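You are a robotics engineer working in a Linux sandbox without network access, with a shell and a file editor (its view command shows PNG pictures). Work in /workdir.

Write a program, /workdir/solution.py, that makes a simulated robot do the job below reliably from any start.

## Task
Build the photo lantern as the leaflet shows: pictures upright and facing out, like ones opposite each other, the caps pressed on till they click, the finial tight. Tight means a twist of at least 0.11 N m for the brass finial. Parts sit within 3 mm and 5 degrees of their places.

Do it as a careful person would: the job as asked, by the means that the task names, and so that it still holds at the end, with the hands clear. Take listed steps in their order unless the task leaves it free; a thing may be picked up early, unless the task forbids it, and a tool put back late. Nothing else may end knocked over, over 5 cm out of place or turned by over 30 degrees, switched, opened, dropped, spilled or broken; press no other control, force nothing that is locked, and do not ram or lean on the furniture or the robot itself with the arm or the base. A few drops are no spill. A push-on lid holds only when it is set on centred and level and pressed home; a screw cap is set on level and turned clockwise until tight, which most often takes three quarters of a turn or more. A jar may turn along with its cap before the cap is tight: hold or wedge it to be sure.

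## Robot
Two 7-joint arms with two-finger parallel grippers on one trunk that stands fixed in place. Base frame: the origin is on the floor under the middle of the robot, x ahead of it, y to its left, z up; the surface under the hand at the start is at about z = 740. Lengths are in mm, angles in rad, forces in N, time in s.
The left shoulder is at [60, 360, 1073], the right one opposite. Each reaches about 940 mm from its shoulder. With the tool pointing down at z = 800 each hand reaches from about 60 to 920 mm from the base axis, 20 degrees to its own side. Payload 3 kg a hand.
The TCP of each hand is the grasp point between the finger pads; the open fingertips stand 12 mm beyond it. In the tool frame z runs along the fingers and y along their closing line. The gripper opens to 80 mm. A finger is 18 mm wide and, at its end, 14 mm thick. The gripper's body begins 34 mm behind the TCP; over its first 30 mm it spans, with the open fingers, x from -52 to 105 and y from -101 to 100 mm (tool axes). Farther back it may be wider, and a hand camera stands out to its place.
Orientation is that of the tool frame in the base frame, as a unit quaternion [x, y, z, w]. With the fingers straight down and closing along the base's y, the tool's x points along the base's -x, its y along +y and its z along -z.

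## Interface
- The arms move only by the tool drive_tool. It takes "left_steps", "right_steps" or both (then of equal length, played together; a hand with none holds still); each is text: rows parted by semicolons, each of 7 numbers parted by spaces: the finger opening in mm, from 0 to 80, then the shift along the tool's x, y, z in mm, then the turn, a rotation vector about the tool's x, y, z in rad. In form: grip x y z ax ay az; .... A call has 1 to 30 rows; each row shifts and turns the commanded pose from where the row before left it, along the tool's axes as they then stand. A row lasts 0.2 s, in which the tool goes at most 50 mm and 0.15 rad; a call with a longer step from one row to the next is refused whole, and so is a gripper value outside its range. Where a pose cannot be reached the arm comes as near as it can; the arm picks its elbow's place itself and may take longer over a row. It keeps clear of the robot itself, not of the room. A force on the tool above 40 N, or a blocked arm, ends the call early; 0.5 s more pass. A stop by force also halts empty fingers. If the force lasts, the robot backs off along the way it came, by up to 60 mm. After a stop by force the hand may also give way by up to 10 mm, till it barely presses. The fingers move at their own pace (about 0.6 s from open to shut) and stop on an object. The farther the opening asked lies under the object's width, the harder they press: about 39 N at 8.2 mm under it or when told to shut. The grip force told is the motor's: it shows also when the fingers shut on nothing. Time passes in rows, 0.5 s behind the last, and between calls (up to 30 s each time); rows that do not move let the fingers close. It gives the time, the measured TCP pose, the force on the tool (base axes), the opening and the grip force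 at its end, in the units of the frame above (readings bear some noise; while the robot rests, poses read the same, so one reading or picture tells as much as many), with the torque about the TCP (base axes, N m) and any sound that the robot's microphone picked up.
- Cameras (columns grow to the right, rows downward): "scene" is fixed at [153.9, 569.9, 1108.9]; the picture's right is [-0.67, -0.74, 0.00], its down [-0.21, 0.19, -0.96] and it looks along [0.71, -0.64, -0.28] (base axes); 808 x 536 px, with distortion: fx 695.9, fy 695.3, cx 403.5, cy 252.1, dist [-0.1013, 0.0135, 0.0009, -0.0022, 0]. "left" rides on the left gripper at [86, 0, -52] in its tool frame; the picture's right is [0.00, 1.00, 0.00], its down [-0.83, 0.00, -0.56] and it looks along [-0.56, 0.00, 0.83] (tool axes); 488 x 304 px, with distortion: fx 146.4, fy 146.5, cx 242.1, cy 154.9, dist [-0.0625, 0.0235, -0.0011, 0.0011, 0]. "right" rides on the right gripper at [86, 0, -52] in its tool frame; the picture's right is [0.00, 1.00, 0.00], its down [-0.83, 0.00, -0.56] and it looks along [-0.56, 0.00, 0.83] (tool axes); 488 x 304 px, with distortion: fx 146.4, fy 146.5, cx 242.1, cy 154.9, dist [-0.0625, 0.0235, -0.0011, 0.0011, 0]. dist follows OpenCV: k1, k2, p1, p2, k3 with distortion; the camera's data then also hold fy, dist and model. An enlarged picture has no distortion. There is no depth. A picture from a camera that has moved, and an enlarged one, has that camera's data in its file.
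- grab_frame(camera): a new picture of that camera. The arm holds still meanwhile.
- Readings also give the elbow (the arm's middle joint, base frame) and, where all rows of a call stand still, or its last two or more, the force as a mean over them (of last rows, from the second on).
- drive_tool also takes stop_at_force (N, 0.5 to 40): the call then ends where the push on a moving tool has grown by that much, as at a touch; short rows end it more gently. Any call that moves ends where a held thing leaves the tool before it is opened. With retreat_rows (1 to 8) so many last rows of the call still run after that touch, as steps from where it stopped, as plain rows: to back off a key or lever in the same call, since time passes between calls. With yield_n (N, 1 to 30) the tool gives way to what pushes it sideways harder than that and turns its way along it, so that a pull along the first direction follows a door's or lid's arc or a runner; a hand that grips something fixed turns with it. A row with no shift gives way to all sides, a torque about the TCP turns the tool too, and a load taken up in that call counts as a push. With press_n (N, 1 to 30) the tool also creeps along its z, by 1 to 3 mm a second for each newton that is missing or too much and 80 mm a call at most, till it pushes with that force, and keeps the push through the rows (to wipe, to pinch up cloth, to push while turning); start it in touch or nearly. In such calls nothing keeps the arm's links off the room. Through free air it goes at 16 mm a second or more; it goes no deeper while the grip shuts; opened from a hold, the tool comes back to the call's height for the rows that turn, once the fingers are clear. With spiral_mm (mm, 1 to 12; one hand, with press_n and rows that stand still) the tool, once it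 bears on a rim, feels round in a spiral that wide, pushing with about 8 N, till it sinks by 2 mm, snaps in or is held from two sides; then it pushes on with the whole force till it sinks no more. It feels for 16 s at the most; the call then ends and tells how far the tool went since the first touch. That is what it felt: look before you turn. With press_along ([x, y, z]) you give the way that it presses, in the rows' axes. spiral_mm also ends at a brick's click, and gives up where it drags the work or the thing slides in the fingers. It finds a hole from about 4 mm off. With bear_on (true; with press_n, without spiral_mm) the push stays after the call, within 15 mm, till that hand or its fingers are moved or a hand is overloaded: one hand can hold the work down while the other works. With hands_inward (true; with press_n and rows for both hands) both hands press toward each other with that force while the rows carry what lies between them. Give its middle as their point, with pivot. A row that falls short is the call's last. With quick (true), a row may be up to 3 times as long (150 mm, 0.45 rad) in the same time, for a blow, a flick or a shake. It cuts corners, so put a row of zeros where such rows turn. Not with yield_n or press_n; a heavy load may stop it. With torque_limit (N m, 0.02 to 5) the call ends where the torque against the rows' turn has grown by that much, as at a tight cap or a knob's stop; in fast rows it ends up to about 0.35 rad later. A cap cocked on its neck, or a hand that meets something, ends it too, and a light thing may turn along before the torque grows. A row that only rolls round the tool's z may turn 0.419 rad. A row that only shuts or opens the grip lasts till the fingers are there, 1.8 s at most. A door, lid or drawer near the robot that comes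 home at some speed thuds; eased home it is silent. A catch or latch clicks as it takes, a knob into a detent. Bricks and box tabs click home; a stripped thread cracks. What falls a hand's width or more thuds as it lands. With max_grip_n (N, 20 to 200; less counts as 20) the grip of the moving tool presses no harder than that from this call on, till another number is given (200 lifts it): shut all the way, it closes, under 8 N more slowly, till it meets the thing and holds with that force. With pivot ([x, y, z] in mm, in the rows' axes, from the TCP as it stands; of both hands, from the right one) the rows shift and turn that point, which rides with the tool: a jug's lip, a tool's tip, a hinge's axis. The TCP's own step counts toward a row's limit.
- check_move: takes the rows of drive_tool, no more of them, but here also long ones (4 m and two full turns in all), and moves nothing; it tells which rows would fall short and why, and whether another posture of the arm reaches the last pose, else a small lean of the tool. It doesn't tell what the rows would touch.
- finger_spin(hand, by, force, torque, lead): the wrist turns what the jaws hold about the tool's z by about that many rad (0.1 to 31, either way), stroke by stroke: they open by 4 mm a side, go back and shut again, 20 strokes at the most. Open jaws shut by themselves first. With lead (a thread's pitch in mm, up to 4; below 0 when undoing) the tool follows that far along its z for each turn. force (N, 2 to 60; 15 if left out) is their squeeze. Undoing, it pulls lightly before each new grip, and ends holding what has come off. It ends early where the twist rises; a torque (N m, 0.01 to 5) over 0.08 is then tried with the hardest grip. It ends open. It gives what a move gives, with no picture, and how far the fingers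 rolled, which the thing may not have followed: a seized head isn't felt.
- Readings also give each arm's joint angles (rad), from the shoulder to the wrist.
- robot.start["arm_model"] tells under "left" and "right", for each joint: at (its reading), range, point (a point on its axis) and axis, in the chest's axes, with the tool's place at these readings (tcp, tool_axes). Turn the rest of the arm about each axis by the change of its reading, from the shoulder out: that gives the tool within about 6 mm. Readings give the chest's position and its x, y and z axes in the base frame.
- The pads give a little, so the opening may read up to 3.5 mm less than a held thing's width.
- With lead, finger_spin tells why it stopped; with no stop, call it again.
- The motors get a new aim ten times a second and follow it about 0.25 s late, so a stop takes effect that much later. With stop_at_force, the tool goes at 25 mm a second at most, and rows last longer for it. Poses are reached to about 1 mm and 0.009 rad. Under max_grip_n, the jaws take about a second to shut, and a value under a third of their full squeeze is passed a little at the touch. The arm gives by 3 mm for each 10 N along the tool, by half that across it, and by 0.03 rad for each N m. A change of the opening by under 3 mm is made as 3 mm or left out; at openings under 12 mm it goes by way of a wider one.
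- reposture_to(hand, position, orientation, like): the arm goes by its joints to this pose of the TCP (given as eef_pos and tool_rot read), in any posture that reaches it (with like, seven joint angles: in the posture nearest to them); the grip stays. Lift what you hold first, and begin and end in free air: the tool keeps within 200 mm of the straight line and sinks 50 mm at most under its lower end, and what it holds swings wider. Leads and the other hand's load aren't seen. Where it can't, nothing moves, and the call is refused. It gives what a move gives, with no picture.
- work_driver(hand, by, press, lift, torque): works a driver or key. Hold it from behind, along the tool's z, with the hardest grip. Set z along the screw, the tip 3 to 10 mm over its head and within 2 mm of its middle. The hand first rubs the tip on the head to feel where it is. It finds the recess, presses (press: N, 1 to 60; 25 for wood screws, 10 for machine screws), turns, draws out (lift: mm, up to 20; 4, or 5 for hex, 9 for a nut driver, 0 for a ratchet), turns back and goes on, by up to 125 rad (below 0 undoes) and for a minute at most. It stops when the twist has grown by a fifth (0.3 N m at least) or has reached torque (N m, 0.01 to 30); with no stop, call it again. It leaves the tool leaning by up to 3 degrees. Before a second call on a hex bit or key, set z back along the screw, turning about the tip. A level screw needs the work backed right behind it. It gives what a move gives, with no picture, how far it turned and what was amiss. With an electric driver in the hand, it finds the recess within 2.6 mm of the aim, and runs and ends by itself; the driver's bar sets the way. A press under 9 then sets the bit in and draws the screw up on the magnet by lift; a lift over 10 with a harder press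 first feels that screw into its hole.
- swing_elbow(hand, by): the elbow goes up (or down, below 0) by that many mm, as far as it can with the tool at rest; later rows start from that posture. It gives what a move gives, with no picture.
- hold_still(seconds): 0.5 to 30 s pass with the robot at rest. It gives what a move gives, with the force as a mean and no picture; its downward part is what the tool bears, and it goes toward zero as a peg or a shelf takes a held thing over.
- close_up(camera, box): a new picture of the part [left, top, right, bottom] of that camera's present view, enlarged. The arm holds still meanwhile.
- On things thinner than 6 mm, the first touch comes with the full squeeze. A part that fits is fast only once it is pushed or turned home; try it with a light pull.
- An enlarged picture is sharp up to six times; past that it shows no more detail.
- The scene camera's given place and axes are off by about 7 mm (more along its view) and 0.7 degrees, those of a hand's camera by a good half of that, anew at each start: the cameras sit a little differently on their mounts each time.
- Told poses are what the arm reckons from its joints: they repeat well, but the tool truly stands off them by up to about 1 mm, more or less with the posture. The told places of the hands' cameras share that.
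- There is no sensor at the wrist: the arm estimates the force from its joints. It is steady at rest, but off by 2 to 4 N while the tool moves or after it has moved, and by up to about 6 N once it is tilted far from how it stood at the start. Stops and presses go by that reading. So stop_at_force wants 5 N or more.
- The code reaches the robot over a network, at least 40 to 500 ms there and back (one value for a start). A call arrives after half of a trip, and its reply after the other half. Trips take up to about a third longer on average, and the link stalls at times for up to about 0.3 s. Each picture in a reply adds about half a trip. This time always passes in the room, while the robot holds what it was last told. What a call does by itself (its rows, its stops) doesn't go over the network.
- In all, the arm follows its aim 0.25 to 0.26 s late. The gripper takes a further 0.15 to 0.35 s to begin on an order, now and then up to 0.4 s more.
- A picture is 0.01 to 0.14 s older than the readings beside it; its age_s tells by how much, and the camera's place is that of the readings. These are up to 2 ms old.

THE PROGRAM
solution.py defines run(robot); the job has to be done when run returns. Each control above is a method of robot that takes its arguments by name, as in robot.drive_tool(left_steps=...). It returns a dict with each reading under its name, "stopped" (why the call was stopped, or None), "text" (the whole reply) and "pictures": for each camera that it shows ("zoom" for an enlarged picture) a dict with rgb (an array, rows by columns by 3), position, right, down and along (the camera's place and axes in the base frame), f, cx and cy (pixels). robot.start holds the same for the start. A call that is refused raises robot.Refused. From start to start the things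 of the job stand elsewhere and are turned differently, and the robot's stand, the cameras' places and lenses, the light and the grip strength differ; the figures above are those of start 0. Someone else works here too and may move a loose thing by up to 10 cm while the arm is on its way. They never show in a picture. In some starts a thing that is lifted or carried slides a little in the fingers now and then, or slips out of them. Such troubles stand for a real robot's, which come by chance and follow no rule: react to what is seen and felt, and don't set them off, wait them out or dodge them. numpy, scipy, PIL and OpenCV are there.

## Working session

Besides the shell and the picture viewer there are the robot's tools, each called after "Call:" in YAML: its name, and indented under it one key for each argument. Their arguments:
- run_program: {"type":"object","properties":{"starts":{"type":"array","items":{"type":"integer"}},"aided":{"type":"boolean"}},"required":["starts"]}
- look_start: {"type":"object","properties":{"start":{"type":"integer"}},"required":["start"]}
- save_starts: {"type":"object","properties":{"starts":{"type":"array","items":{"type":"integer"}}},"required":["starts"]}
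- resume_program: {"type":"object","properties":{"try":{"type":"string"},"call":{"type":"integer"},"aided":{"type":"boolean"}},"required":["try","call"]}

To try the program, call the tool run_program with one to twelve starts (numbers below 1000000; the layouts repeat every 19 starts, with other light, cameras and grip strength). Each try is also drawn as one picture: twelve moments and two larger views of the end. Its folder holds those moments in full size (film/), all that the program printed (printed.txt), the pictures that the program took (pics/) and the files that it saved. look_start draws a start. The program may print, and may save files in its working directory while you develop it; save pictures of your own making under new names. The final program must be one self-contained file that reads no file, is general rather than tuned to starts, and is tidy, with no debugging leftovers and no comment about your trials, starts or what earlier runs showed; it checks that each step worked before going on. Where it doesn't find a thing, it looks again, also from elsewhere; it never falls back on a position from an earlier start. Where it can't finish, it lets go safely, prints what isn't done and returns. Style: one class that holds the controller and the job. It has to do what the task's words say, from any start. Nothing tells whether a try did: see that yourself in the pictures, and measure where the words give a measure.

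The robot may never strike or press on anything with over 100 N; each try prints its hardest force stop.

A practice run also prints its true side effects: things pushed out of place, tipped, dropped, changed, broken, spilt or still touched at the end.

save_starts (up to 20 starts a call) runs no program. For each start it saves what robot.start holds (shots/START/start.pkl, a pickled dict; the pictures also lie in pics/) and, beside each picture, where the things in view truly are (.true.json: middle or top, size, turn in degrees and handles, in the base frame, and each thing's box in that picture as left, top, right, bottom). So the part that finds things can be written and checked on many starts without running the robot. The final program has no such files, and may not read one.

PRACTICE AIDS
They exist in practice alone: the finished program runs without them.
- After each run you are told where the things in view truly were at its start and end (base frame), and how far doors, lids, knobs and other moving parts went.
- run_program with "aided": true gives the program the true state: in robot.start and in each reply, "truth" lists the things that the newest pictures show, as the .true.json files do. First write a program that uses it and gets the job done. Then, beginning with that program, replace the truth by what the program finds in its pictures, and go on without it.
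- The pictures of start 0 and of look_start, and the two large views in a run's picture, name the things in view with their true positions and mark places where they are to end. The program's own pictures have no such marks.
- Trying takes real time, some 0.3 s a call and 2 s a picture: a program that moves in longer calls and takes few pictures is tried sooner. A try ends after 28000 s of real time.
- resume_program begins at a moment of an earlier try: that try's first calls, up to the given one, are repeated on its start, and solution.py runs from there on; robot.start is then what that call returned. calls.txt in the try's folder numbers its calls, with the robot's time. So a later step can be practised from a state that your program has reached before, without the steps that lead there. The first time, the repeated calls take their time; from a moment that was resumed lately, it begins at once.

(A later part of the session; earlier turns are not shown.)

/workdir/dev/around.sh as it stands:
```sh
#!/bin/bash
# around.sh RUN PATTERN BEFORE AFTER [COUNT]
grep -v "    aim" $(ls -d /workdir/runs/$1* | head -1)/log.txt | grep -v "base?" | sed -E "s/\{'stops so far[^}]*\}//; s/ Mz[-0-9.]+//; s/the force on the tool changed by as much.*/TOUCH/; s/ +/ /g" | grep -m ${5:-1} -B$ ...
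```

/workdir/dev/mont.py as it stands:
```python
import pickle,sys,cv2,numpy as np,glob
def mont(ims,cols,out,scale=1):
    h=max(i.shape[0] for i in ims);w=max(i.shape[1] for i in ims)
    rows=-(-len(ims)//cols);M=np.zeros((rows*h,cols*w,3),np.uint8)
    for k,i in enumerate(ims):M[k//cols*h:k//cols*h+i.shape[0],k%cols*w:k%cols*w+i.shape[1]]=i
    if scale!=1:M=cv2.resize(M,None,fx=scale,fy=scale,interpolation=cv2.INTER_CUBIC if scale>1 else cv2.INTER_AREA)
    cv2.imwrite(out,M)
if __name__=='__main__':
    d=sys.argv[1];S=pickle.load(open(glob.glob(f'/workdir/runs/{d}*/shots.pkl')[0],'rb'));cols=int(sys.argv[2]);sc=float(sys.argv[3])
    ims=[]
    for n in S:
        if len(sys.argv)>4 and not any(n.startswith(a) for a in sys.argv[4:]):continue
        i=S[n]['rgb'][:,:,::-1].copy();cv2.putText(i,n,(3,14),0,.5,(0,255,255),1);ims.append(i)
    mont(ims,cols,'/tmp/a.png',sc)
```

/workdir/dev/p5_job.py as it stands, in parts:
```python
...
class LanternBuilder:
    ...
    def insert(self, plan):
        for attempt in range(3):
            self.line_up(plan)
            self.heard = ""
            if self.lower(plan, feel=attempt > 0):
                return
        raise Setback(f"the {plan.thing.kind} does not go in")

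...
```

Call:
run_program:
  starts: [15,116,119,104,101,106]

```text
start 15: the program ran to its end; ended at 1987 s after 1223 calls; force stops 0; side effects: none; picture: runs/033_start15/film.png
truly, at the start (base frame, mm): lantern base middle [766.0, 2.0, 804.0], turned -86.0 degrees; battery tea light middle [707.0, 171.0, 760.0], turned -144.0 degrees; diffuser tube middle [682.0, 283.0, 775.0], turned 175.0 degrees; top frame middle [676.0, -261.0, 752.0], turned -112.0 degrees; lantern roof middle [740.0, -128.0, 766.0], turned -90.0 degrees; corner post middle [859.0, -155.0, 798.0], turned -99.0 degrees; dog picture pane middle [810.0, 263.0, 791.0], turned -97.0 degrees; corner post middle [851.0, -210.0, 798.0], turned -99.0 degrees; hills picture pane middle [797.0, 151.0, 791.0], turned -97.0 degrees; corner post middle [842.0, -266.0, 798.0], turned -99.0 degrees; dog picture pane middle [886.0, 141.0, 791.0], turned -97.0 degrees; corner post middle [834.0, -321.0, 798.0], turned -99.0 degrees; hills picture pane middle [900.0, 252.0, 791.0], turned -97.0 degrees; push cap middle [701.0, 107.0, 747.0], turned 145.0 degrees; push cap middle [651.0, 82.0, 747.0], turned 164.0 degrees; push cap middle [656.0, -5.0, 747.0], turned 153.0 degrees
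truly, at the end (base frame, mm): lantern base middle [766.0, 3.0, 804.0], turned -85.0 degrees; battery tea light middle [766.0, 2.0, 784.0], turned -177.0 degrees; diffuser tube middle [766.0, 2.0, 799.0], turned -135.0 degrees; top frame middle [766.0, 3.0, 855.0], turned -86.0 degrees; lantern roof middle [765.0, 3.0, 878.0], turned -175.0 degrees; corner post middle [807.0, 51.0, 805.0], turned -84.0 degrees; dog picture pane middle [811.0, 6.0, 807.0], turned 95.0 degrees; corner post middle [814.0, -38.0, 805.0], turned -86.0 degrees; hills picture pane middle [769.0, -42.0, 807.0], turned 5.0 degrees; corner post middle [717.0, 44.0, 805.0], turned 4.0 degrees; dog picture pane middle [722.0, -1.0, 807.0], turned -85.0 degrees; corner post middle [725.0, -45.0, 805.0], turned -86.0 degrees; hills picture pane middle [763.0, 47.0, 807.0], turned -175.0 degrees; push cap middle [698.0, 96.0, 747.0], turned 157.0 degrees; push cap middle [717.0, 44.0, 867.0], turned 157.0 degrees; push cap middle [689.0, -7.0, 747.0], turned 153.0 degrees
gave up cap
The lantern is built.

start 116: the program ran to its end; ended at 2248 s after 1291 calls; force stops 1, the hardest at 40 N; side effects: none; picture: runs/033_start116/film.png
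truly, at the start (base frame, mm): lantern base middle [714.0, 31.0, 804.0], turned -75.0 degrees; battery tea light middle [615.0, 150.0, 760.0], turned 175.0 degrees; diffuser tube middle [674.0, 252.0, 775.0], turned -149.0 degrees; top frame middle [698.0, -275.0, 752.0], turned -100.0 degrees; lantern roof middle [733.0, -156.0, 766.0], turned -90.0 degrees; corner post middle [834.0, -147.0, 798.0], turned -94.0 degrees; dog picture pane middle [764.0, 304.0, 791.0], turned -84.0 degrees; corner post middle [830.0, -203.0, 798.0], turned -94.0 degrees; hills picture pane middle [775.0, 193.0, 791.0], turned -84.0 degrees; corner post middle [826.0, -259.0, 798.0], turned -94.0 degrees; dog picture pane middle [864.0, 201.0, 791.0], turned -84.0 degrees; corner post middle [822.0, -315.0, 798.0], turned -94.0 degrees; hills picture pane middle [854.0, 313.0, 791.0], turned -84.0 degrees; push cap middle [678.0, 174.0, 747.0], turned -173.0 degrees; push cap middle [676.0, 141.0, 747.0], turned -164.0 degrees; push cap middle [672.0, -73.0, 747.0], turned -175.0 degrees
truly, at the end (base frame, mm): lantern base middle [714.0, 31.0, 804.0], turned -75.0 degrees; battery tea light middle [715.0, 31.0, 784.0], turned 160.0 degrees; diffuser tube middle [734.0, 227.0, 767.0], turned -161.0 degrees; top frame middle [714.0, 31.0, 855.0], turned -76.0 degrees; lantern roof middle [714.0, 31.0, 878.0], turned -75.0 degrees; corner post middle [659.0, 63.0, 805.0], turned 14.0 degrees; dog picture pane middle [758.0, 43.0, 807.0], turned 105.0 degrees; corner post middle [769.0, -1.0, 805.0], turned -166.0 degrees; hills picture pane middle [704.0, 74.0, 807.0], turned -165.0 degrees; corner post middle [682.0, -24.0, 805.0], turned -75.0 degrees; dog picture pane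 middle [671.0, 19.0, 807.0], turned -75.0 degrees; corner post middle [746.0, 86.0, 805.0], turned 14.0 degrees; hills picture pane middle [725.0, -13.0, 807.0], turned 15.0 degrees; push cap middle [660.0, 63.0, 867.0], turned -143.0 degrees; push cap middle [747.0, 86.0, 867.0], turned -126.0 degrees; push cap middle [769.0, -1.0, 867.0], turned 139.0 degrees
gave up tube
The lantern is built.

start 119: the program ran to its end; ended at 1995 s after 1217 calls; force stops 0; side effects: none; picture: runs/033_start119/film.png
truly, at the start (base frame, mm): lantern base middle [730.0, 14.0, 804.0], turned -66.0 degrees; battery tea light middle [624.0, 144.0, 760.0], turned -164.0 degrees; diffuser tube middle [658.0, 301.0, 775.0], turned -177.0 degrees; top frame middle [630.0, -258.0, 752.0], turned -86.0 degrees; lantern roof middle [768.0, -150.0, 766.0], turned -109.0 degrees; corner post middle [877.0, -114.0, 798.0], turned -91.0 degrees; dog picture pane middle [761.0, 325.0, 791.0], turned -97.0 degrees; corner post middle [876.0, -170.0, 798.0], turned -91.0 degrees; hills picture pane middle [748.0, 213.0, 791.0], turned -97.0 degrees; corner post middle [876.0, -226.0, 798.0], turned -91.0 degrees; dog picture pane middle [837.0, 203.0, 791.0], turned -97.0 degrees; corner post middle [875.0, -282.0, 798.0], turned -91.0 degrees; hills picture pane middle [851.0, 314.0, 791.0], turned -97.0 degrees; push cap middle [573.0, 28.0, 747.0], turned -179.0 degrees; push cap middle [582.0, 66.0, 747.0], turned -155.0 degrees; push cap middle [583.0, -8.0, 747.0], turned 160.0 degrees
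truly, at the end (base frame, mm): lantern base middle [768.0, 9.0, 804.0], turned -60.0 degrees; battery tea light middle [769.0, 8.0, 784.0], turned -144.0 degrees; diffuser tube middle [770.0, 9.0, 799.0], turned 168.0 degrees; top frame middle [768.0, 9.0, 855.0], turned 30.0 degrees; lantern roof middle [769.0, 9.0, 878.0], turned -150.0 degrees; corner post middle [830.0, -8.0, 805.0], turned -60.0 degrees; dog picture pane middle [808.0, 31.0, 807.0], turned 120.0 degrees; corner post middle [785.0, 71.0, 805.0], turned -60.0 degrees; hills picture pane middle [792.0, -30.0, 807.0], turned 30.0 degrees; corner post middle [707.0, 25.0, 805.0], turned -63.0 degrees; dog picture pane middle [730.0, -14.0, 807.0], turned -60.0 degrees; corner post middle [752.0, -53.0, 805.0], turned -60.0 degrees; hills picture pane middle [747.0, 48.0, 807.0], turned -150.0 degrees; push cap middle [707.0, 25.0, 867.0], turned -164.0 degrees; push cap middle [785.0, 70.0, 867.0], turned -140.0 degrees; push cap middle [752.0, -53.0, 867.0], turned 113.0 degrees
The lantern is built.

start 104: the program ran to its end; ended at 1507 s after 1002 calls; force stops 0; side effects: ln finial is still touched; picture: runs/033_start104/film.png
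truly, at the start (base frame, mm): lantern base middle [714.0, 14.0, 804.0], turned -75.0 degrees; battery tea light middle [700.0, 131.0, 760.0], turned 168.0 degrees; diffuser tube middle [676.0, 290.0, 775.0], turned 159.0 degrees; top frame middle [714.0, -313.0, 752.0], turned -77.0 degrees; lantern roof middle [723.0, -135.0, 766.0], turned -106.0 degrees; corner post middle [860.0, -112.0, 798.0], turned -90.0 degrees; dog picture pane middle [764.0, 341.0, 791.0], turned -93.0 degrees; corner post middle [860.0, -168.0, 798.0], turned -90.0 degrees; hills picture pane middle [757.0, 229.0, 791.0], turned -93.0 degrees; corner post middle [860.0, -224.0, 798.0], turned -90.0 degrees; dog picture pane middle [847.0, 224.0, 791.0], turned -93.0 degrees; corner post middle [860.0, -280.0, 798.0], turned -90.0 degrees; hills picture pane middle [853.0, 336.0, 791.0], turned -93.0 degrees; push cap middle [599.0, 117.0, 747.0], turned 158.0 degrees; push cap middle [594.0, 26.0, 747.0], turned -172.0 degrees; push cap middle [594.0, 80.0, 747.0], turned -168.0 degrees
truly, at the end (base frame, mm): lantern base middle [714.0, 14.0, 804.0], turned -75.0 degrees; battery tea light middle [715.0, 14.0, 784.0], turned -177.0 degrees; diffuser tube middle [602.0, 470.0, 767.0], turned -94.0 degrees; top frame middle [715.0, 14.0, 855.0], turned -75.0 degrees; lantern roof middle [791.0, -144.0, 759.0], turned -151.0 degrees; corner post middle [683.0, -41.0, 805.0], turned -76.0 degrees; dog picture pane middle [758.0, 25.0, 807.0], turned 105.0 degrees; corner post middle [660.0, 46.0, 805.0], turned -76.0 degrees; hills picture pane middle [727.0, -30.0, 807.0], turned 15.0 degrees; corner post middle [786.0, -62.0, 786.0], turned -78.0 degrees; dog picture pane middle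 [671.0, 2.0, 807.0], turned -75.0 degrees; corner post middle [746.0, 68.0, 805.0], turned -76.0 degrees; hills picture pane middle [703.0, 57.0, 807.0], turned -165.0 degrees; push cap middle [746.0, 69.0, 867.0], turned 158.0 degrees; push cap middle [770.0, -18.0, 867.0], turned 173.0 degrees; push cap middle [683.0, -42.0, 867.0], turned -173.0 degrees
gave up tube
gave up roof
        ~~~~~~~~~~~~~~^^^^^^
  File "/workdir/dev/job.py", line 1755, in seat_goal
    return self.seated(plan, plan.put @ plan.hand.hold) @ inv(plan.hand.hold)
           ~~~~~~~~~~~^^^^^^^^^^^^^^^^^^^^^^^^^^^^^^^^^
  File "/workdir/dev/job.py", line 1749, in seated
    seat = host.T @ inv(host.seat) @ plan.seat
                    ~~~^^^^^^^^^^^
  File "/workdir/dev/job.py", line 35, in inv
    U[:3, :3] = T[:3, :3].T
                ~^^^^^^^^
TypeError: 'NoneType' object is not subscriptable

start 101: the program ran to its end; ended at 3110 s after 1590 calls; force stops 0; side effects: none; picture: runs/033_start101/film.png
truly, at the start (base frame, mm): lantern base middle [707.0, 35.0, 804.0], turned -97.0 degrees; battery tea light middle [680.0, 176.0, 760.0], turned -168.0 degrees; diffuser tube middle [671.0, 267.0, 775.0], turned -169.0 degrees; top frame middle [680.0, -286.0, 752.0], turned -99.0 degrees; lantern roof middle [721.0, -162.0, 766.0], turned -84.0 degrees; corner post middle [827.0, -78.0, 798.0], turned -84.0 degrees; dog picture pane middle [742.0, 308.0, 791.0], turned -89.0 degrees; corner post middle [833.0, -134.0, 798.0], turned -84.0 degrees; hills picture pane middle [745.0, 196.0, 791.0], turned -89.0 degrees; corner post middle [839.0, -190.0, 798.0], turned -84.0 degrees; dog picture pane middle [835.0, 198.0, 791.0], turned -89.0 degrees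; corner post middle [845.0, -245.0, 798.0], turned -84.0 degrees; hills picture pane middle [832.0, 310.0, 791.0], turned -89.0 degrees; push cap middle [591.0, 82.0, 747.0], turned 161.0 degrees; push cap middle [596.0, 47.0, 747.0], turned 152.0 degrees; push cap middle [579.0, 4.0, 747.0], turned 161.0 degrees
truly, at the end (base frame, mm): lantern base middle [698.0, 51.0, 804.0], turned -88.0 degrees; battery tea light middle [698.0, 50.0, 784.0], turned -148.0 degrees; diffuser tube middle [699.0, 50.0, 799.0], turned 133.0 degrees; top frame middle [698.0, 50.0, 855.0], turned -89.0 degrees; lantern roof middle [698.0, 50.0, 878.0], turned -88.0 degrees; corner post middle [742.0, 97.0, 805.0], turned -87.0 degrees; dog picture pane middle [744.0, 52.0, 807.0], turned 92.0 degrees; corner post middle [654.0, 4.0, 805.0], turned 1.0 degrees; hills picture pane middle [831.0, 118.0, 753.0], turned -88.0 degrees; corner post middle [652.0, 94.0, 805.0], turned 1.0 degrees; dog picture pane middle [653.0, 49.0, 807.0], turned -88.0 degrees; corner post middle [744.0, 7.0, 805.0], turned 2.0 degrees; hills picture pane middle [699.0, 5.0, 807.0], turned 2.0 degrees; push cap middle [651.0, 94.0, 867.0], turned 163.0 degrees; push cap middle [654.0, 4.0, 867.0], turned 107.0 degrees; push cap middle [741.0, 97.0, 867.0], turned 84.0 degrees
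gave up hills
gave up cap
The lantern is built.

start 106: the program ran to its end; ended at 2100 s after 1420 calls; force stops 0; side effects: none; picture: runs/033_start106/film.png
truly, at the start (base frame, mm): lantern base middle [720.0, 22.0, 804.0], turned -108.0 degrees; battery tea light middle [676.0, 151.0, 760.0], turned -154.0 degrees; diffuser tube middle [615.0, 251.0, 775.0], turned -164.0 degrees; top frame middle [690.0, -321.0, 752.0], turned -62.0 degrees; lantern roof middle [723.0, -132.0, 766.0], turned -85.0 degrees; corner post middle [863.0, -152.0, 798.0], turned -101.0 degrees; dog picture pane middle [764.0, 296.0, 791.0], turned -92.0 degrees; corner post middle [853.0, -207.0, 798.0], turned -101.0 degrees; hills picture pane middle [760.0, 184.0, 791.0], turned -92.0 degrees; corner post middle [842.0, -262.0, 798.0], turned -101.0 degrees; dog picture pane middle [850.0, 181.0, 791.0], turned -92.0 degrees; corner post middle [832.0, -317.0, 798.0], turned -101.0 degrees; hills picture pane middle [854.0, 293.0, 791.0], turned -92.0 degrees; push cap middle [615.0, 79.0, 747.0], turned -174.0 degrees; push cap middle [586.0, 30.0, 747.0], turned 167.0 degrees; push cap middle [599.0, -7.0, 747.0], turned -175.0 degrees
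truly, at the end (base frame, mm): lantern base middle [720.0, 22.0, 804.0], turned -108.0 degrees; battery tea light middle [721.0, 21.0, 784.0], turned -141.0 degrees; diffuser tube middle [721.0, 22.0, 799.0], turned 176.0 degrees; top frame middle [720.0, 21.0, 855.0], turned -19.0 degrees; lantern roof middle [720.0, 22.0, 878.0], turned -18.0 degrees; corner post middle [777.0, 50.0, 805.0], turned -108.0 degrees; dog picture pane middle [763.0, 8.0, 807.0], turned 71.0 degrees; corner post middle [663.0, -7.0, 805.0], turned -19.0 degrees; hills picture pane middle [707.0, -21.0, 807.0], turned -18.0 degrees; corner post middle [749.0, -35.0, 805.0], turned -108.0 degrees; dog picture pane middle [678.0, 36.0, 807.0], turned -108.0 degrees; corner post middle [812.0, -63.0, 749.0], turned 84.0 degrees; hills picture pane middle [735.0, 64.0, 807.0], turned 162.0 degrees; push cap middle [707.0, 146.0, 747.0], turned 176.0 degrees; push cap middle [777.0, 50.0, 867.0], turned -167.0 degrees; push cap middle [621.0, -273.0, 747.0], turned 81.0 degrees
gave up post
gave up cap
The lantern is built.
```

```bash
cat > /workdir/dev/sum.sh <<'E'
#!/bin/bash
# sum.sh RUN [N]
for d in /workdir/runs/$1*; do echo "--- $(basename $d)"; grep -E "^(DROP|MADE OUT|SETUP|REPORT|WAY|END|Traceback|GIVEUP)" $d/log.txt | sed -E 's/\.[0-9]+ / /g; s/\.[0-9]* *\]/]/g; s/ +/ /g; s/REPORT Setback: //; s/MADE OUT/SAW/; s/ str [0-9]+ bend [0-9]+//g; s/ face \[[^]]*\]//; s/ \([0-9]+s\)//; s/ [0-9]+s$//; s/\| call /#/; s/call /#/' | cut -c1-170 | head -${2:-40}; done
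E
chmod +x /workdir/dev/sum.sh; sed -i 's/s\/\\.\[0-9\]+ \/ \/g; /s\/([0-9]{3})\\.[0-9]* \/\\1 \/g; /' /workdir/dev/sum.sh; /workdir/dev/sum.sh 033
```

```text
--- 033_start101
the light is not where it was. #84
SAW light at [623 231 760] #110 light [623 231 760] lean 1 head 32 sup 0.68 fit17
DROP light 9 of 35
the light has slipped out. #120
SAW light at [643 188 760] #148 light [643 188 760] lean 0 head 127 sup 0.71 fit20
the light is not where it was. #150
SAW light at [643 188 760] #174 light [643 188 760] lean 0 head 141 sup 0.72 fit22
DROP post 10 of 23
the post has slipped out. #368
SAW post at [802 -50. 749] #408 None
SAW post at [774 -66. 749] #415 post [752 -75.76 786 ] lean 0 head -152 sup 0.74 fit63
the hills has slipped out. #559
SAW hills at [831 306 791] #588 hills [829 305 791 ] lean 0 head 142 sup 0.83 fit90
the hills has slipped out. #598
SAW hills at [779 119 791] #627 hills [831 117 753] lean 90 head 2 sup 0.83 fit94
the hills met something over its seat. #645
SAW hills at [783 109 791 ] #709 hills [831 117 753] lean 90 head 2 sup 0.84 fit105
no grip reaches the fallen hills. #709
SAW hills at [779 119 791] #735 hills [832 117 753] lean 90 head 2 sup 0.83 fit106
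no grip reaches the fallen hills. #735
SAW hills at [779 119 791] #763 hills [831 117 753 ] lean 90 head 2 sup 0.83 fit107
no grip reaches the fallen hills. #763
SAW hills at [780 118 791] #791 hills [831 117 753] lean 90 head 2 sup 0.83 fit108
no grip reaches the fallen hills. #791
GIVEUP hills
DROP frame 7 of 13
the frame has slipped out. #815
SAW frame at [ 686 -282 744] #857 None
SAW frame at [ 734 -112 744] #864 frame [ 722 -111 771] lean 29 head 73 sup 0.91 fit112
WAY base [-19.05 11. 0]
no standing frame is to be seen. #889
SAW frame at [ 682 -294 744] #927 None
SAW frame at [ 734 -112 744] #936 frame [ 722 -111 771] lean 29 head 73 sup 0.91 fit116
DROP cap 8 of 11
the cap has slipped out. #985
the cap is not in the lantern. #1009
SAW cap at [ 731 -106 747 ] #1032 cap [ 735 -105 747] lean 86 head -91 sup 0.75 fit132
SAW cap at [591 81.31 747] #1041 cap [591 81.52 747] lean 0 head 148 sup 0.76 fit132
SETUP cap right cost 12.5 yaw 89 tilt 20 at [ 735 -107 754] > yaw 90 tilt -55 at [ 620 -320 755] lean 11 None
SAW cap at [ 620 -326 758] #1182 None
--- 033_start104
DROP tube 4 of 12
the tube has slipped out. #132
SAW tube at [612 468 767] #172 tube [602 469 767] lean 90 head -4 sup 0.80 fit27
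no grip reaches the fallen tube. #172
SAW tube at [612 468 767] #210 tube [602 469 768] lean 90 head -4 sup 0.79 fit28
no grip reaches the fallen tube. #210
SAW tube at [612 468 767] #250 tube [602 469 767] lean 90 head 176 sup 0.78 fit29
no grip reaches the fallen tube. #250
GIVEUP tube
DROP post 7 of 11
the post has slipped out. #274
DROP cap 3 of 7
the cap has slipped out. #760
SAW cap at [ 565 -180 747] #785 cap [ 565 -181 747] lean 89 head 29 sup 0.72 fit120
SETUP cap left cost 11.5 yaw -151 tilt 30 at [ 567 -181 755] > yaw -120 tilt -55 at [660 220 755] lean 4 None
SAW cap at [664 227 753] #853 cap [664 227 747] lean 0 head 122 sup 0.77 fit130
DROP roof 5 of 9
the roof has slipped out. #901
the roof is not in the lantern. #924
SAW roof at [ 783 -144 766] #951 roof [ 790 -143 759] lean 127 head -60 sup 0.68 fit143
no grip reaches the fallen roof. #951
SAW roof at [ 784 -144 766] #977 roof [ 790 -143 758] lean 127 head -59 sup 0.63 fit144
no grip reaches the fallen roof. #977
GIVEUP roof
Traceback (most recent #last):
END real 1918 cpu 396
--- 033_start106
DROP tube 8 of 11
the tube has slipped out. #125
the tube is not in the lantern. #147
SAW tube at [710 102 768] #188 None
SAW tube at [728 88. 768] #195 None
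SAW tube at [690 396 768] #217 None
SAW tube at [658 408 768] #224 None
SAW tube at [572 452 768] #246 None
SAW tube at [588 468 768] #253 None
no standing tube is to be seen. #253
SAW tube at [706 116 768] #295 tube [682 95.7 798] lean 5 head 117 sup 0.83 fit29
DROP post 9 of 12
the post has slipped out. #376
the post is not in the lantern. #397
SAW post at [816 -66. 749] #437 post [812 -63.08 749] lean 90 head 162 sup 0.70 fit49
no grip reaches the fallen post. #518
SAW post at [816 -66. 749] #560 post [812 -63.06 749] lean 90 head -18 sup 0.70 fit65
no grip reaches the fallen post. #560
SAW post at [816 -66. 749] #600 post [811 -63.06 749] lean 90 head 162 sup 0.71 fit66
no grip reaches the fallen post. #600
SAW post at [816 -66. 749] #640 post [812 -62.9 748] lean 90 head 162 sup 0.71 fit67
no grip reaches the fallen post. #640
GIVEUP post
DROP cap 3 of 10
the cap has slipped out. #945
SAW cap at [706 145 747] #971 cap [707 145 748] lean 88 head 80 sup 0.74 fit117
DROP cap 10 of 17
the cap has slipped out. #980
SAW cap at [553 99.31 747] #1004 cap [553 100 748] lean 87 head -31 sup 0.75 fit120
SAW cap at [706 145 747] #1011 cap [707 145 748] lean 88 head 80 sup 0.73 fit120
SETUP cap left cost 32.1 yaw -31 tilt 15 at [554 99.43 755 ] > yaw -60 tilt 10 at [660 220 755] lean 92 None
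SAW cap at [659 221 748] #1084 cap [659 221 748] lean 87 head -60 sup 0.73 fit130
SETUP cap right cost 53.5 yaw 80 tilt -40 at [708 149 760] > yaw 120 tilt -40 at [ 620 -280 760] lean 88 None
the hand does not get down to the cap. #1090
SAW cap at [659 221 747] #1121 cap [659 221 748] lean 87 head -61 sup 0.70 fit133
SAW cap at [706 145 747] #1130 cap [707 145 748] lean 88 head 81 sup 0.74 fit133
SETUP cap left cost 32.0 yaw -61 tilt 15 at [659 220 755] > yaw -60 tilt 10 at [660 220 755] lean 92 None
SAW cap at [658 221 747] #1148 cap [657 222 748] lean 87 head -62 sup 0.71 fit135
SETUP cap right cost 53.5 yaw 81 tilt -40 at [708 149 760] > yaw 120 tilt -40 at [ 620 -280 760] lean 88 None
the hand does not get down to the cap. #1154
--- 033_start116
DROP tube 6 of 11
the tube has slipped out. #132
SAW tube at [740 222 767] #172 tube [733 220 768] lean 90 head -84 sup 0.81 fit27
SETUP tube left cost 44.2 yaw -69 tilt 0 at [733 218 768] > yaw -60 tilt 0 at [620 240 768] lean 90 None
the hand does not get down to the tube. #177
SAW tube at [738 222 767] #219 tube [733 220 768] lean 90 head -85 sup 0.80 fit30
SETUP tube left cost 44.2 yaw -70 tilt 0 at [733 218 768] > yaw -60 tilt 0 at [620 240 768] lean 90 None
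the hand does not get down to the tube. #224
SAW tube at [738 222 767] #264 tube [733 220 768] lean 90 head -85 sup 0.80 fit33
SETUP tube left cost 44.2 yaw -70 tilt 0 at [733 218 768] > yaw -60 tilt 0 at [620 240 768] lean 90 None
the hand does not get down to the tube. #269
GIVEUP tube
DROP post 17 of 31
the post has slipped out. #339
SAW post at [836 -72. 749] #381 None
SAW post at [780 -96. 786] #388 post [781 -91.01 786] lean 0 head -162 sup 0.76 fit47
the hills is not where it was. #643
SAW hills at [781 191 791] #671 hills [780 192 791] lean 3 head 5 sup 0.83 fit92
DROP frame 5 of 12
the frame has slipped out. #727
SAW frame at [ 674 -182 744] #767 frame [ 672 -181 767] lean 24 head -179 sup 0.84 fit103
the hand does not get down to the cap. #846
DROP cap 4 of 8
the cap has slipped out. #874
the cap is not in the lantern. #895
SAW cap at [719 132 747] #919 cap [720 135 747] lean 87 head 110 sup 0.73 fit126
SAW cap at [677 173 747] #926 cap [677 173 747] lean 0 head 134 sup 0.77 fit126
the hand does not get down to the cap. #971
SAW cap at [719 132 747] #1000 cap [720 135 747] lean 86 head 110 sup 0.74 fit136
the hand does not get down to the cap. #1007
SAW cap at [719 132 747] #1035 cap [720 135 747] lean 86 head 110 sup 0.73 fit139
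the hand does not get down to the cap. #1040
SAW cap at [719 133 747 ] #1066 cap [720 135 747] lean 87 head 110 sup 0.73 fit142
SETUP cap left cost 10.6 yaw -70 tilt 30 at [720 137 755] > yaw -120 tilt -55 at [660 280 755] lean 2 None
SAW cap at [664 286 775 ] #1129 cap [665 285 747] lean 0 head 156 sup 0.77 fit151
SAW roof at [ 732 -157 766] #1176 roof [ 732 -157 766 ] lean 0 head 75 sup 0.77 fit158
DROP finial 6 of 10
the finial has slipped out. #1225
SAW finial at [ 564 -183 753] #1250 finial [ 565 -183 753] lean 1 head 165 sup 0.70 fit171
REPORT The lantern is built. #1291
--- 033_start119
DROP light 5 of 9
the light has slipped out. #91
SAW light at [676 78.02 760] #115 light [676 78.18 760] lean 1 head 162 sup 0.75 fit17
WAY base [-40. 0. 0]
DROP post 1 of 11
the post has slipped out. #302
SAW post at [ 873 -282 798] #328 post [ 874 -282 798] lean 0 head -151 sup 0.74 fit54
the dog has slipped out. #459
SAW dog at [818 234 741] #504 dog [791 210 763 ] lean 91 head 173 sup 0.84 fit79
SETUP dog left cost 37.7 yaw -7 tilt 1 at [790 210 776 ] > yaw 60 tilt 0 at [620 280 754] lean 90 None
SAW dog at [620 280 745] #528 dog [620 281 741] lean 90 head -120 sup 0.78 fit81
SETUP dog left cost 7.0 yaw -120 tilt -50 at [603 252 756] > yaw -7 tilt 40 at [820 204 824 ] lean 90 rack
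SAW dog at [836 203 791] #579 dog [836 203 791] lean 0 head 47 sup 0.86 fit86
WAY base [-19.05 11. 0]
DROP frame 8 of 12
the frame has slipped out. #759
SAW frame at [654 -92. 744] #799 frame [650 -92.21 753] lean 9 head -147 sup 0.81 fit116
SAW cap at [ 642 -116 747] #856 cap [ 643 -115 755 ] lean 8 head -131 sup 0.53 fit124
the cap is not where it was. #862
SAW cap at [693 -97.09 747] #888 cap [693 -96.96 748] lean 0 head -160 sup 0.76 fit127
DROP cap 2 of 9
the cap has slipped out. #897
SAW cap at [692 -95.84 747] #923 cap [693 -95.51 748] lean 0 head -140 sup 0.75 fit130
DROP roof 3 of 15
the roof has slipped out. #1109
SAW roof at [ 770 -138 766] #1136 roof [ 771 -137 767] lean 0 head -29 sup 0.74 fit164
SAW finial at [ 642 -116 753] #1176 finial [ 642 -115 754] lean 1 head 156 sup 0.71 fit172
REPORT The lantern is built. #1217
END real 2642 cpu 396
--- 033_start15
DROP light 4 of 10
the light has slipped out. #91
SAW light at [720 127 761] #115 light [721 127 761 ] lean 1 head 134 sup 0.74 fit17
the hand does not get down to the light. #120
DROP post 2 of 10
the post has slipped out. #225
SAW post at [ 849 -209 798] #251 post [ 851 -210 799] lean 0 head 149 sup 0.70 fit41
WAY hills [-40. 0. 0]
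the base is not where it was. #653
the base is not where it was. #698
the base is not where it was. #722
SAW cap at [701 105 748] #819 cap [701 105 748] lean 0 head 119 sup 0.75 fit141
DROP cap 3 of 9
the cap has slipped out. #829
SAW cap at [688 -7.08 748 ] #855 cap [688 -6.37 749] lean 1 head -158 sup 0.70 fit144
the cap has slipped out. #863
SAW cap at [694 97.3 748] #892 cap [698 95.36 748] lean 89 head -112 sup 0.72 fit147
no grip reaches the cap. #981
SAW cap at [697 95.66 748] #1009 cap [698 95.32 748] lean 88 head -112 sup 0.71 fit163
no grip reaches the cap. #1009
SAW cap at [696 95.76 748] #1031 cap [698 95.24 748 ] lean 88 head -112 sup 0.70 fit164
no grip reaches the cap. #1031
SAW cap at [696 95.64 748] #1057 cap [697 95.3 748] lean 88 head -112 sup 0.72 fit165
no grip reaches the cap. #1057
GIVEUP cap
DROP roof 4 of 10
the roof has slipped out. #1081
SAW roof at [ 795 -117 767] #1107 roof [ 796 -117 767 ] lean 0 head 91 sup 0.59 fit169
DROP finial 4 of 10
the finial has slipped out. #1157
SAW finial at [624 -88.15 753] #1182 finial [625 -87.91 754] lean 1 head -154 sup 0.69 fit182
REPORT The lantern is built. #1223
END real 2906 cpu 697
```

```bash
cd /workdir/dev; echo 104 post; W=260 ./around.sh 033_start104 "the post has slipped" 3 14 | grep -v STOCK; echo 101 light; W=200 ./around.sh 033_start101 "the light is not where" 3 0 2| grep -v STOCK; echo 15 light;  W=200 ./around.sh 033_start15 "does not get down to the light" 7 0 | grep -v STOCK; echo 15 base; W=330 ./around.sh 033_start15 "the base is not where" 4 0 3 | grep -v STOCK; echo 116 cap; W=200 ./around.sh 033_start116 "does not get down to the cap" 7 0 2| grep -v STOCK
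```

```text
104 post
#273 t343.7 r travel<line_up<insert n10 p[783.6,-52.5,973.7] F[0.0,-1.3,2.8] w29.6/0.1 q1.22,0.28 {'heard': 'thud'}
#274 t344.7 r travel<line_up n1 p[783.6,-52.4,973.8] F[-0.3,-1.2,2.9] w29.6/0.1 q1.22,0.28 
 off<drive 37.28 126.11 48.2
REPORT Setback: the post has slipped out. | call 274
#275 t347.6 r travel<park n11 p[601.3,-321.2,1139.6] F[0.9,-0.7,1.2] w29.6/0.0 q1.95,0.06 
#276 t350.3 l travel<survey n9 p[620.9,190.7,1030.0] F[-0.9,-0.9,0.0] w80.0/0.1 q2.16,0.41 
#283 t355.6 l travel<park n9 p[469.3,330.1,1239.6] F[-0.1,-0.5,0.6] w80.0/0.1 q2.10,-0.04 
#284 t357.8 r travel<survey n7 p[619.6,-190.5,1029.7] F[0.2,-3.3,-0.2] w79.6/0.0 q2.15,0.38 
 fit33 locate<note_holders 0.62 l0.00/0 l0.58/43 l0.39/23 l0.00/0 l0.84/62 l0.64/33 r0.00/0 r0.00/0 r0.70/23 r0.00/0 r0.00/0 r0.07/15 thing=[-0.79 -0.26 0.12 -0. -0. 17.28]
==== post call 290 real 314 cpu 56
#291 t367.2 r travel<revisit n9 p[767.8,-18.8,898.2] F[0.5,1.1,-0.4] w59.7/0.0 q1.12,0.29 
 fit34 measure<confirm 0.69 r0.14/81 r0.29/34 s0.42/127 s0.39/79 r1.00/44 r0.99/94 s0.99/98 s0.99/140 base=[ 0.62 0.34 -0.62 0.67 -0.06 0.52] part=[ 0.4 0.37 1.02 0.83 0.77 -1.61] scene=[-0.55 0.36 0.86 0.67 -0.34 0.09]
 fit35 measure<confirm 0.69 r0.16/81 r0.26/34 s0.41/127 s0.41/79 r1.00/44 r0.99/94 s0.99/98 s0.99/140 base=[ 0.6 0.33 -0.52 0.62 -0.02 0.5 ] part=[0.38 0.53 1.39 4.09 0.39 0.17] scene=[-0.53 0.35 0.75 0.71 -0.36 0.11]
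 off<confirm 0.24 1.66 2.3
==== post call 295 real 321 cpu 57
PLAN post right cost 4.2 from [ 858.47 -281.5 751.68] seat [45. 45. 20.] tilt 10 spot [ 0. 0. 87.39] yaw -1>15 stretch 681 688 lean -0 (0.4s)
#296 t372.8 r travel<reach_for n9 p[858.8,-281.5,898.8] F[-0.3,-1.8,0.0] w31.5/0.1 q1.13,0.18 
101 light
 fit15 locate<follow 0.69 l0.69/59 thing=[ 0.25 0.11 0.19 0. -0. -0. ]
#83 t116.7 l reach_for<grasp n6 p[680.0,174.6,802.0] F[0.7,0.8,0.0] w52.1/0.0 q1.85,1.21 
 fit16 locate<follow 0.36 l0.78/59 l0.00/69 thing=[-0.05 -0.05 0.19 0. -0. -0. ]
REPORT Setback: the light is not where it was. | call 84
--
PLAN light left cost 5.9 from [643.05 188.39 739.83] seat [ 0. 0. 24.] tilt 5 spot [ 0. 0. 21.24] yaw 45>-97 stretch 522 637 lean -0 (3.0s)
#149 t252.4 l travel<reach_for n21 p[642.5,188.9,899.5] F[-1.9,1.6,0.4] w52.1/0.0 q2.04,1.12 
 fit21 locate<follow 0.38 l0.38/58 thing=[ 0.14 -0.28 0.16 0. -0. -0. ]
REPORT Setback: the light is not where it was. | call 150
15 light
MADE OUT light at [720.87 127.65 761.35] call 115 light [721.74 127.52 761. ] face [-1. -0. -0.01] lean 1 head 134 sup 0.74 fit17 0s
PLAN light left cost 6.1 from [721.74 127.39 740.5 ] seat [ 0. 0. 24.] tilt 5 spot [ 0. 0. 21.24] yaw -30>4 stretch 605 693 lean -0 (2.3s)
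#116 t140.8 l travel<reach_for n12 p[722.0,127.3,901.0] F[-0.9,0.9,-0.7] w52.0/0.0 q1.67,-0.21 
 fit18 locate<follow 0.76 l0.76/58 thing=[ 0.01 0.13 0.18 -0. -0. -0. ]
#118 t143.0 l reach_for<grasp n6 p[721.5,127.9,802.6] F[0.3,0.7,-0.8] w52.0/0.0 q1.65,-0.23 
 fit19 locate<follow 0.72 l0.44/59 l0.97/68 thing=[-0.4 0.28 0.16 0. -0. 0. ]
#120 t145.9 l reach_for<grasp n4 {'stop_at_force': 9} p[721.8,128.1,768.8] F[-1.7,0.4,0.2] w52.0/0.1 q1.62,-0.23 stopped in row 4 (left hand): TOUCH
REPORT Setback: the hand does not get down to the light. | call 120
15 base
#646 t793.0 r set_grip<grasp<take n2 p[634.3,-243.6,762.2] F[1.0,1.5,0.4] w24.5/23.5 q2.05,-1.07 
#647 t795.1 r take n7 p[634.1,-243.7,781.7] F[-0.2,0.4,-0.9] w24.5/24.1 q2.06,-1.06 
#648 t798.2 r travel<line_up n12 p[719.6,-0.4,899.1] F[1.7,0.1,-0.3] w24.5/24.0 q1.27,-1.13 
 fit112 measure<line_up 0.65 r0.85/171 r0.85/110 r0.85/164 s0.62/340 s0.42/131 r0.25/20 r0.33/15 r0.35/23 s0.48/79 s0.17/30 base=[ 1.44 2.34 -0.16 -0.26 0.57 -2.35] part=[ 0.07 -0.19 0.28 -3.6 -2.96 0.29] scene=[-0.33 -2.91 0.06 -0.34 0.61 -0.22]
REPORT Setback: the base is not where it was. | call 653
--
 off<line_up 1.70 21.01 2.2
#692 t842.1 r line_up<insert n1 {'stop_at_force': 9} p[724.9,0.5,885.9] F[-0.1,0.7,-0.7] w24.5/23.7 q1.23,-1.13 
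#693 t843.0 r line_up<insert n1 p[724.8,0.6,886.0] F[-0.1,0.6,-0.3] w24.5/23.8 q1.23,-1.13 
 fit120 measure<line_up 0.66 r0.86/168 r0.82/130 r0.85/164 s0.68/341 s0.45/184 r0.12/8 r0.00/14 r0.25/8 s0.43/56 s0.00/30 base=[ 1.22 0.09 -0.28 -0.06 0.24 -14.07] part=[ 0.01 0. 0. 0.17 0.22 -0.08] scene=[-0.62 -2.59 0.21 -0.46 0.45 -0.69]
REPORT Setback: the base is not where it was. | call 698
--
==== frame call 715 real 1200 cpu 276
#716 t868.0 l travel<park n13 p[470.4,329.4,1240.9] F[0.3,0.7,1.3] w80.1/0.0 q2.10,0.10 
#717 t873.5 r travel<line_up n24 p[720.5,-2.3,900.5] F[-0.3,1.6,0.2] w24.5/24.0 q1.27,-1.13 
 fit122 measure<line_up 0.67 r0.86/168 r0.84/111 r0.84/164 s0.68/327 s0.41/115 r0.30/20 r0.33/15 r0.32/22 s0.51/77 s0.27/30 base=[ 1.48 2.76 0.27 -0.14 0.48 0.4 ] part=[ 0.03 0.02 -0.01 -0.75 -1.25 -1.18] scene=[ 0.18 -3.57 -0.31 -0.56 0.45 0.2 ]
REPORT Setback: the base is not where it was. | call 722
116 cap
PLAN cap left cost 6.1 from [677.35 173.3 739.99] seat [ 45. 45. 120.] tilt 5 spot [ 0. 0. 15.24] yaw -60>-75 stretch 556 641 lean 0 (12.1s)
#841 t1193.6 r travel<park n14 p[601.1,-320.0,1141.0] F[-1.2,-1.5,1.1] w0.0/21.4 q1.95,0.09 
#842 t1197.1 l travel<reach_for n13 p[677.8,173.0,906.5] F[-1.2,1.0,-0.6] w29.0/0.1 q1.89,-0.75 
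 fit118 locate<follow 0.90 l0.90/61 thing=[ 0.56 0.81 0.01 -0. -0. 0. ]
#844 t1199.9 l reach_for<grasp n7 p[678.1,174.1,777.5] F[-1.3,1.5,0.5] w29.0/0.2 q1.86,-0.73 
 fit119 locate<follow 0.95 l0.89/61 l0.98/118 thing=[-0.14 -0.1 0.54 -0. -0. 0. ]
#846 t1202.5 l reach_for<grasp n2 {'stop_at_force': 9} p[678.9,174.6,761.6] F[-0.9,2.9,1.4] w29.0/0.0 q1.85,-0.72 stopped in row 2 (left hand): TOUCH
REPORT Setback: the hand does not get down to the cap. | call 846
--
PLAN cap left cost 5.4 from [677.8 173.94 740.13] seat [-45. 45. 120.] tilt 5 spot [ 0. 0. 15.24] yaw -45>-75 stretch 553 569 lean -0 (12.8s)
#966 t1471.9 r travel<park n29 p[599.7,-320.0,1140.8] F[0.1,-2.2,0.8] w0.0/22.1 q1.96,0.09 
#967 t1475.4 l travel<reach_for n13 p[679.0,174.1,907.8] F[-1.0,1.6,-0.5] w29.1/0.0 q1.91,-0.44 
 fit134 locate<follow 0.93 l0.93/61 thing=[ 0.09 -0.07 0.01 -0. 0. 0. ]
#969 t1478.2 l reach_for<grasp n7 p[678.7,174.4,778.7] F[-0.9,0.7,-0.4] w29.1/0.0 q1.88,-0.41 
 fit135 locate<follow 0.96 l0.92/61 l0.97/119 thing=[-0.13 -0.14 0.27 -0. -0. 0. ]
#971 t1480.8 l reach_for<grasp n2 {'stop_at_force': 9} p[679.3,174.5,761.6] F[-1.7,1.3,2.1] w29.1/0.1 q1.86,-0.40 stopped in row 2 (left hand): TOUCH
REPORT Setback: the hand does not get down to the cap. | call 971
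```

```bash
cd /workdir/dev; python3 - <<'E'
import cv2,sys
sys.path.insert(0,'.')
from mont import mont
def t(run,n,sel):
    im=cv2.imread(f'/workdir/runs/{run}/fits/{n:04d}.jpg');T=[im[:,i:i+488] for i in range(0,im.shape[1],488)];return [T[i] for i in sel]
ims=t('033_start104',34,[0,2])+t('033_start101',21,[0])+t('033_start101',16,[1])+t('033_start15',19,[0,1])+t('033_start15',112,[0,1,3,4])+t('033_start116',119,[0,1])
mont(ims,3,'/tmp/a.png',.95)
E
```

```text
(no output)
```

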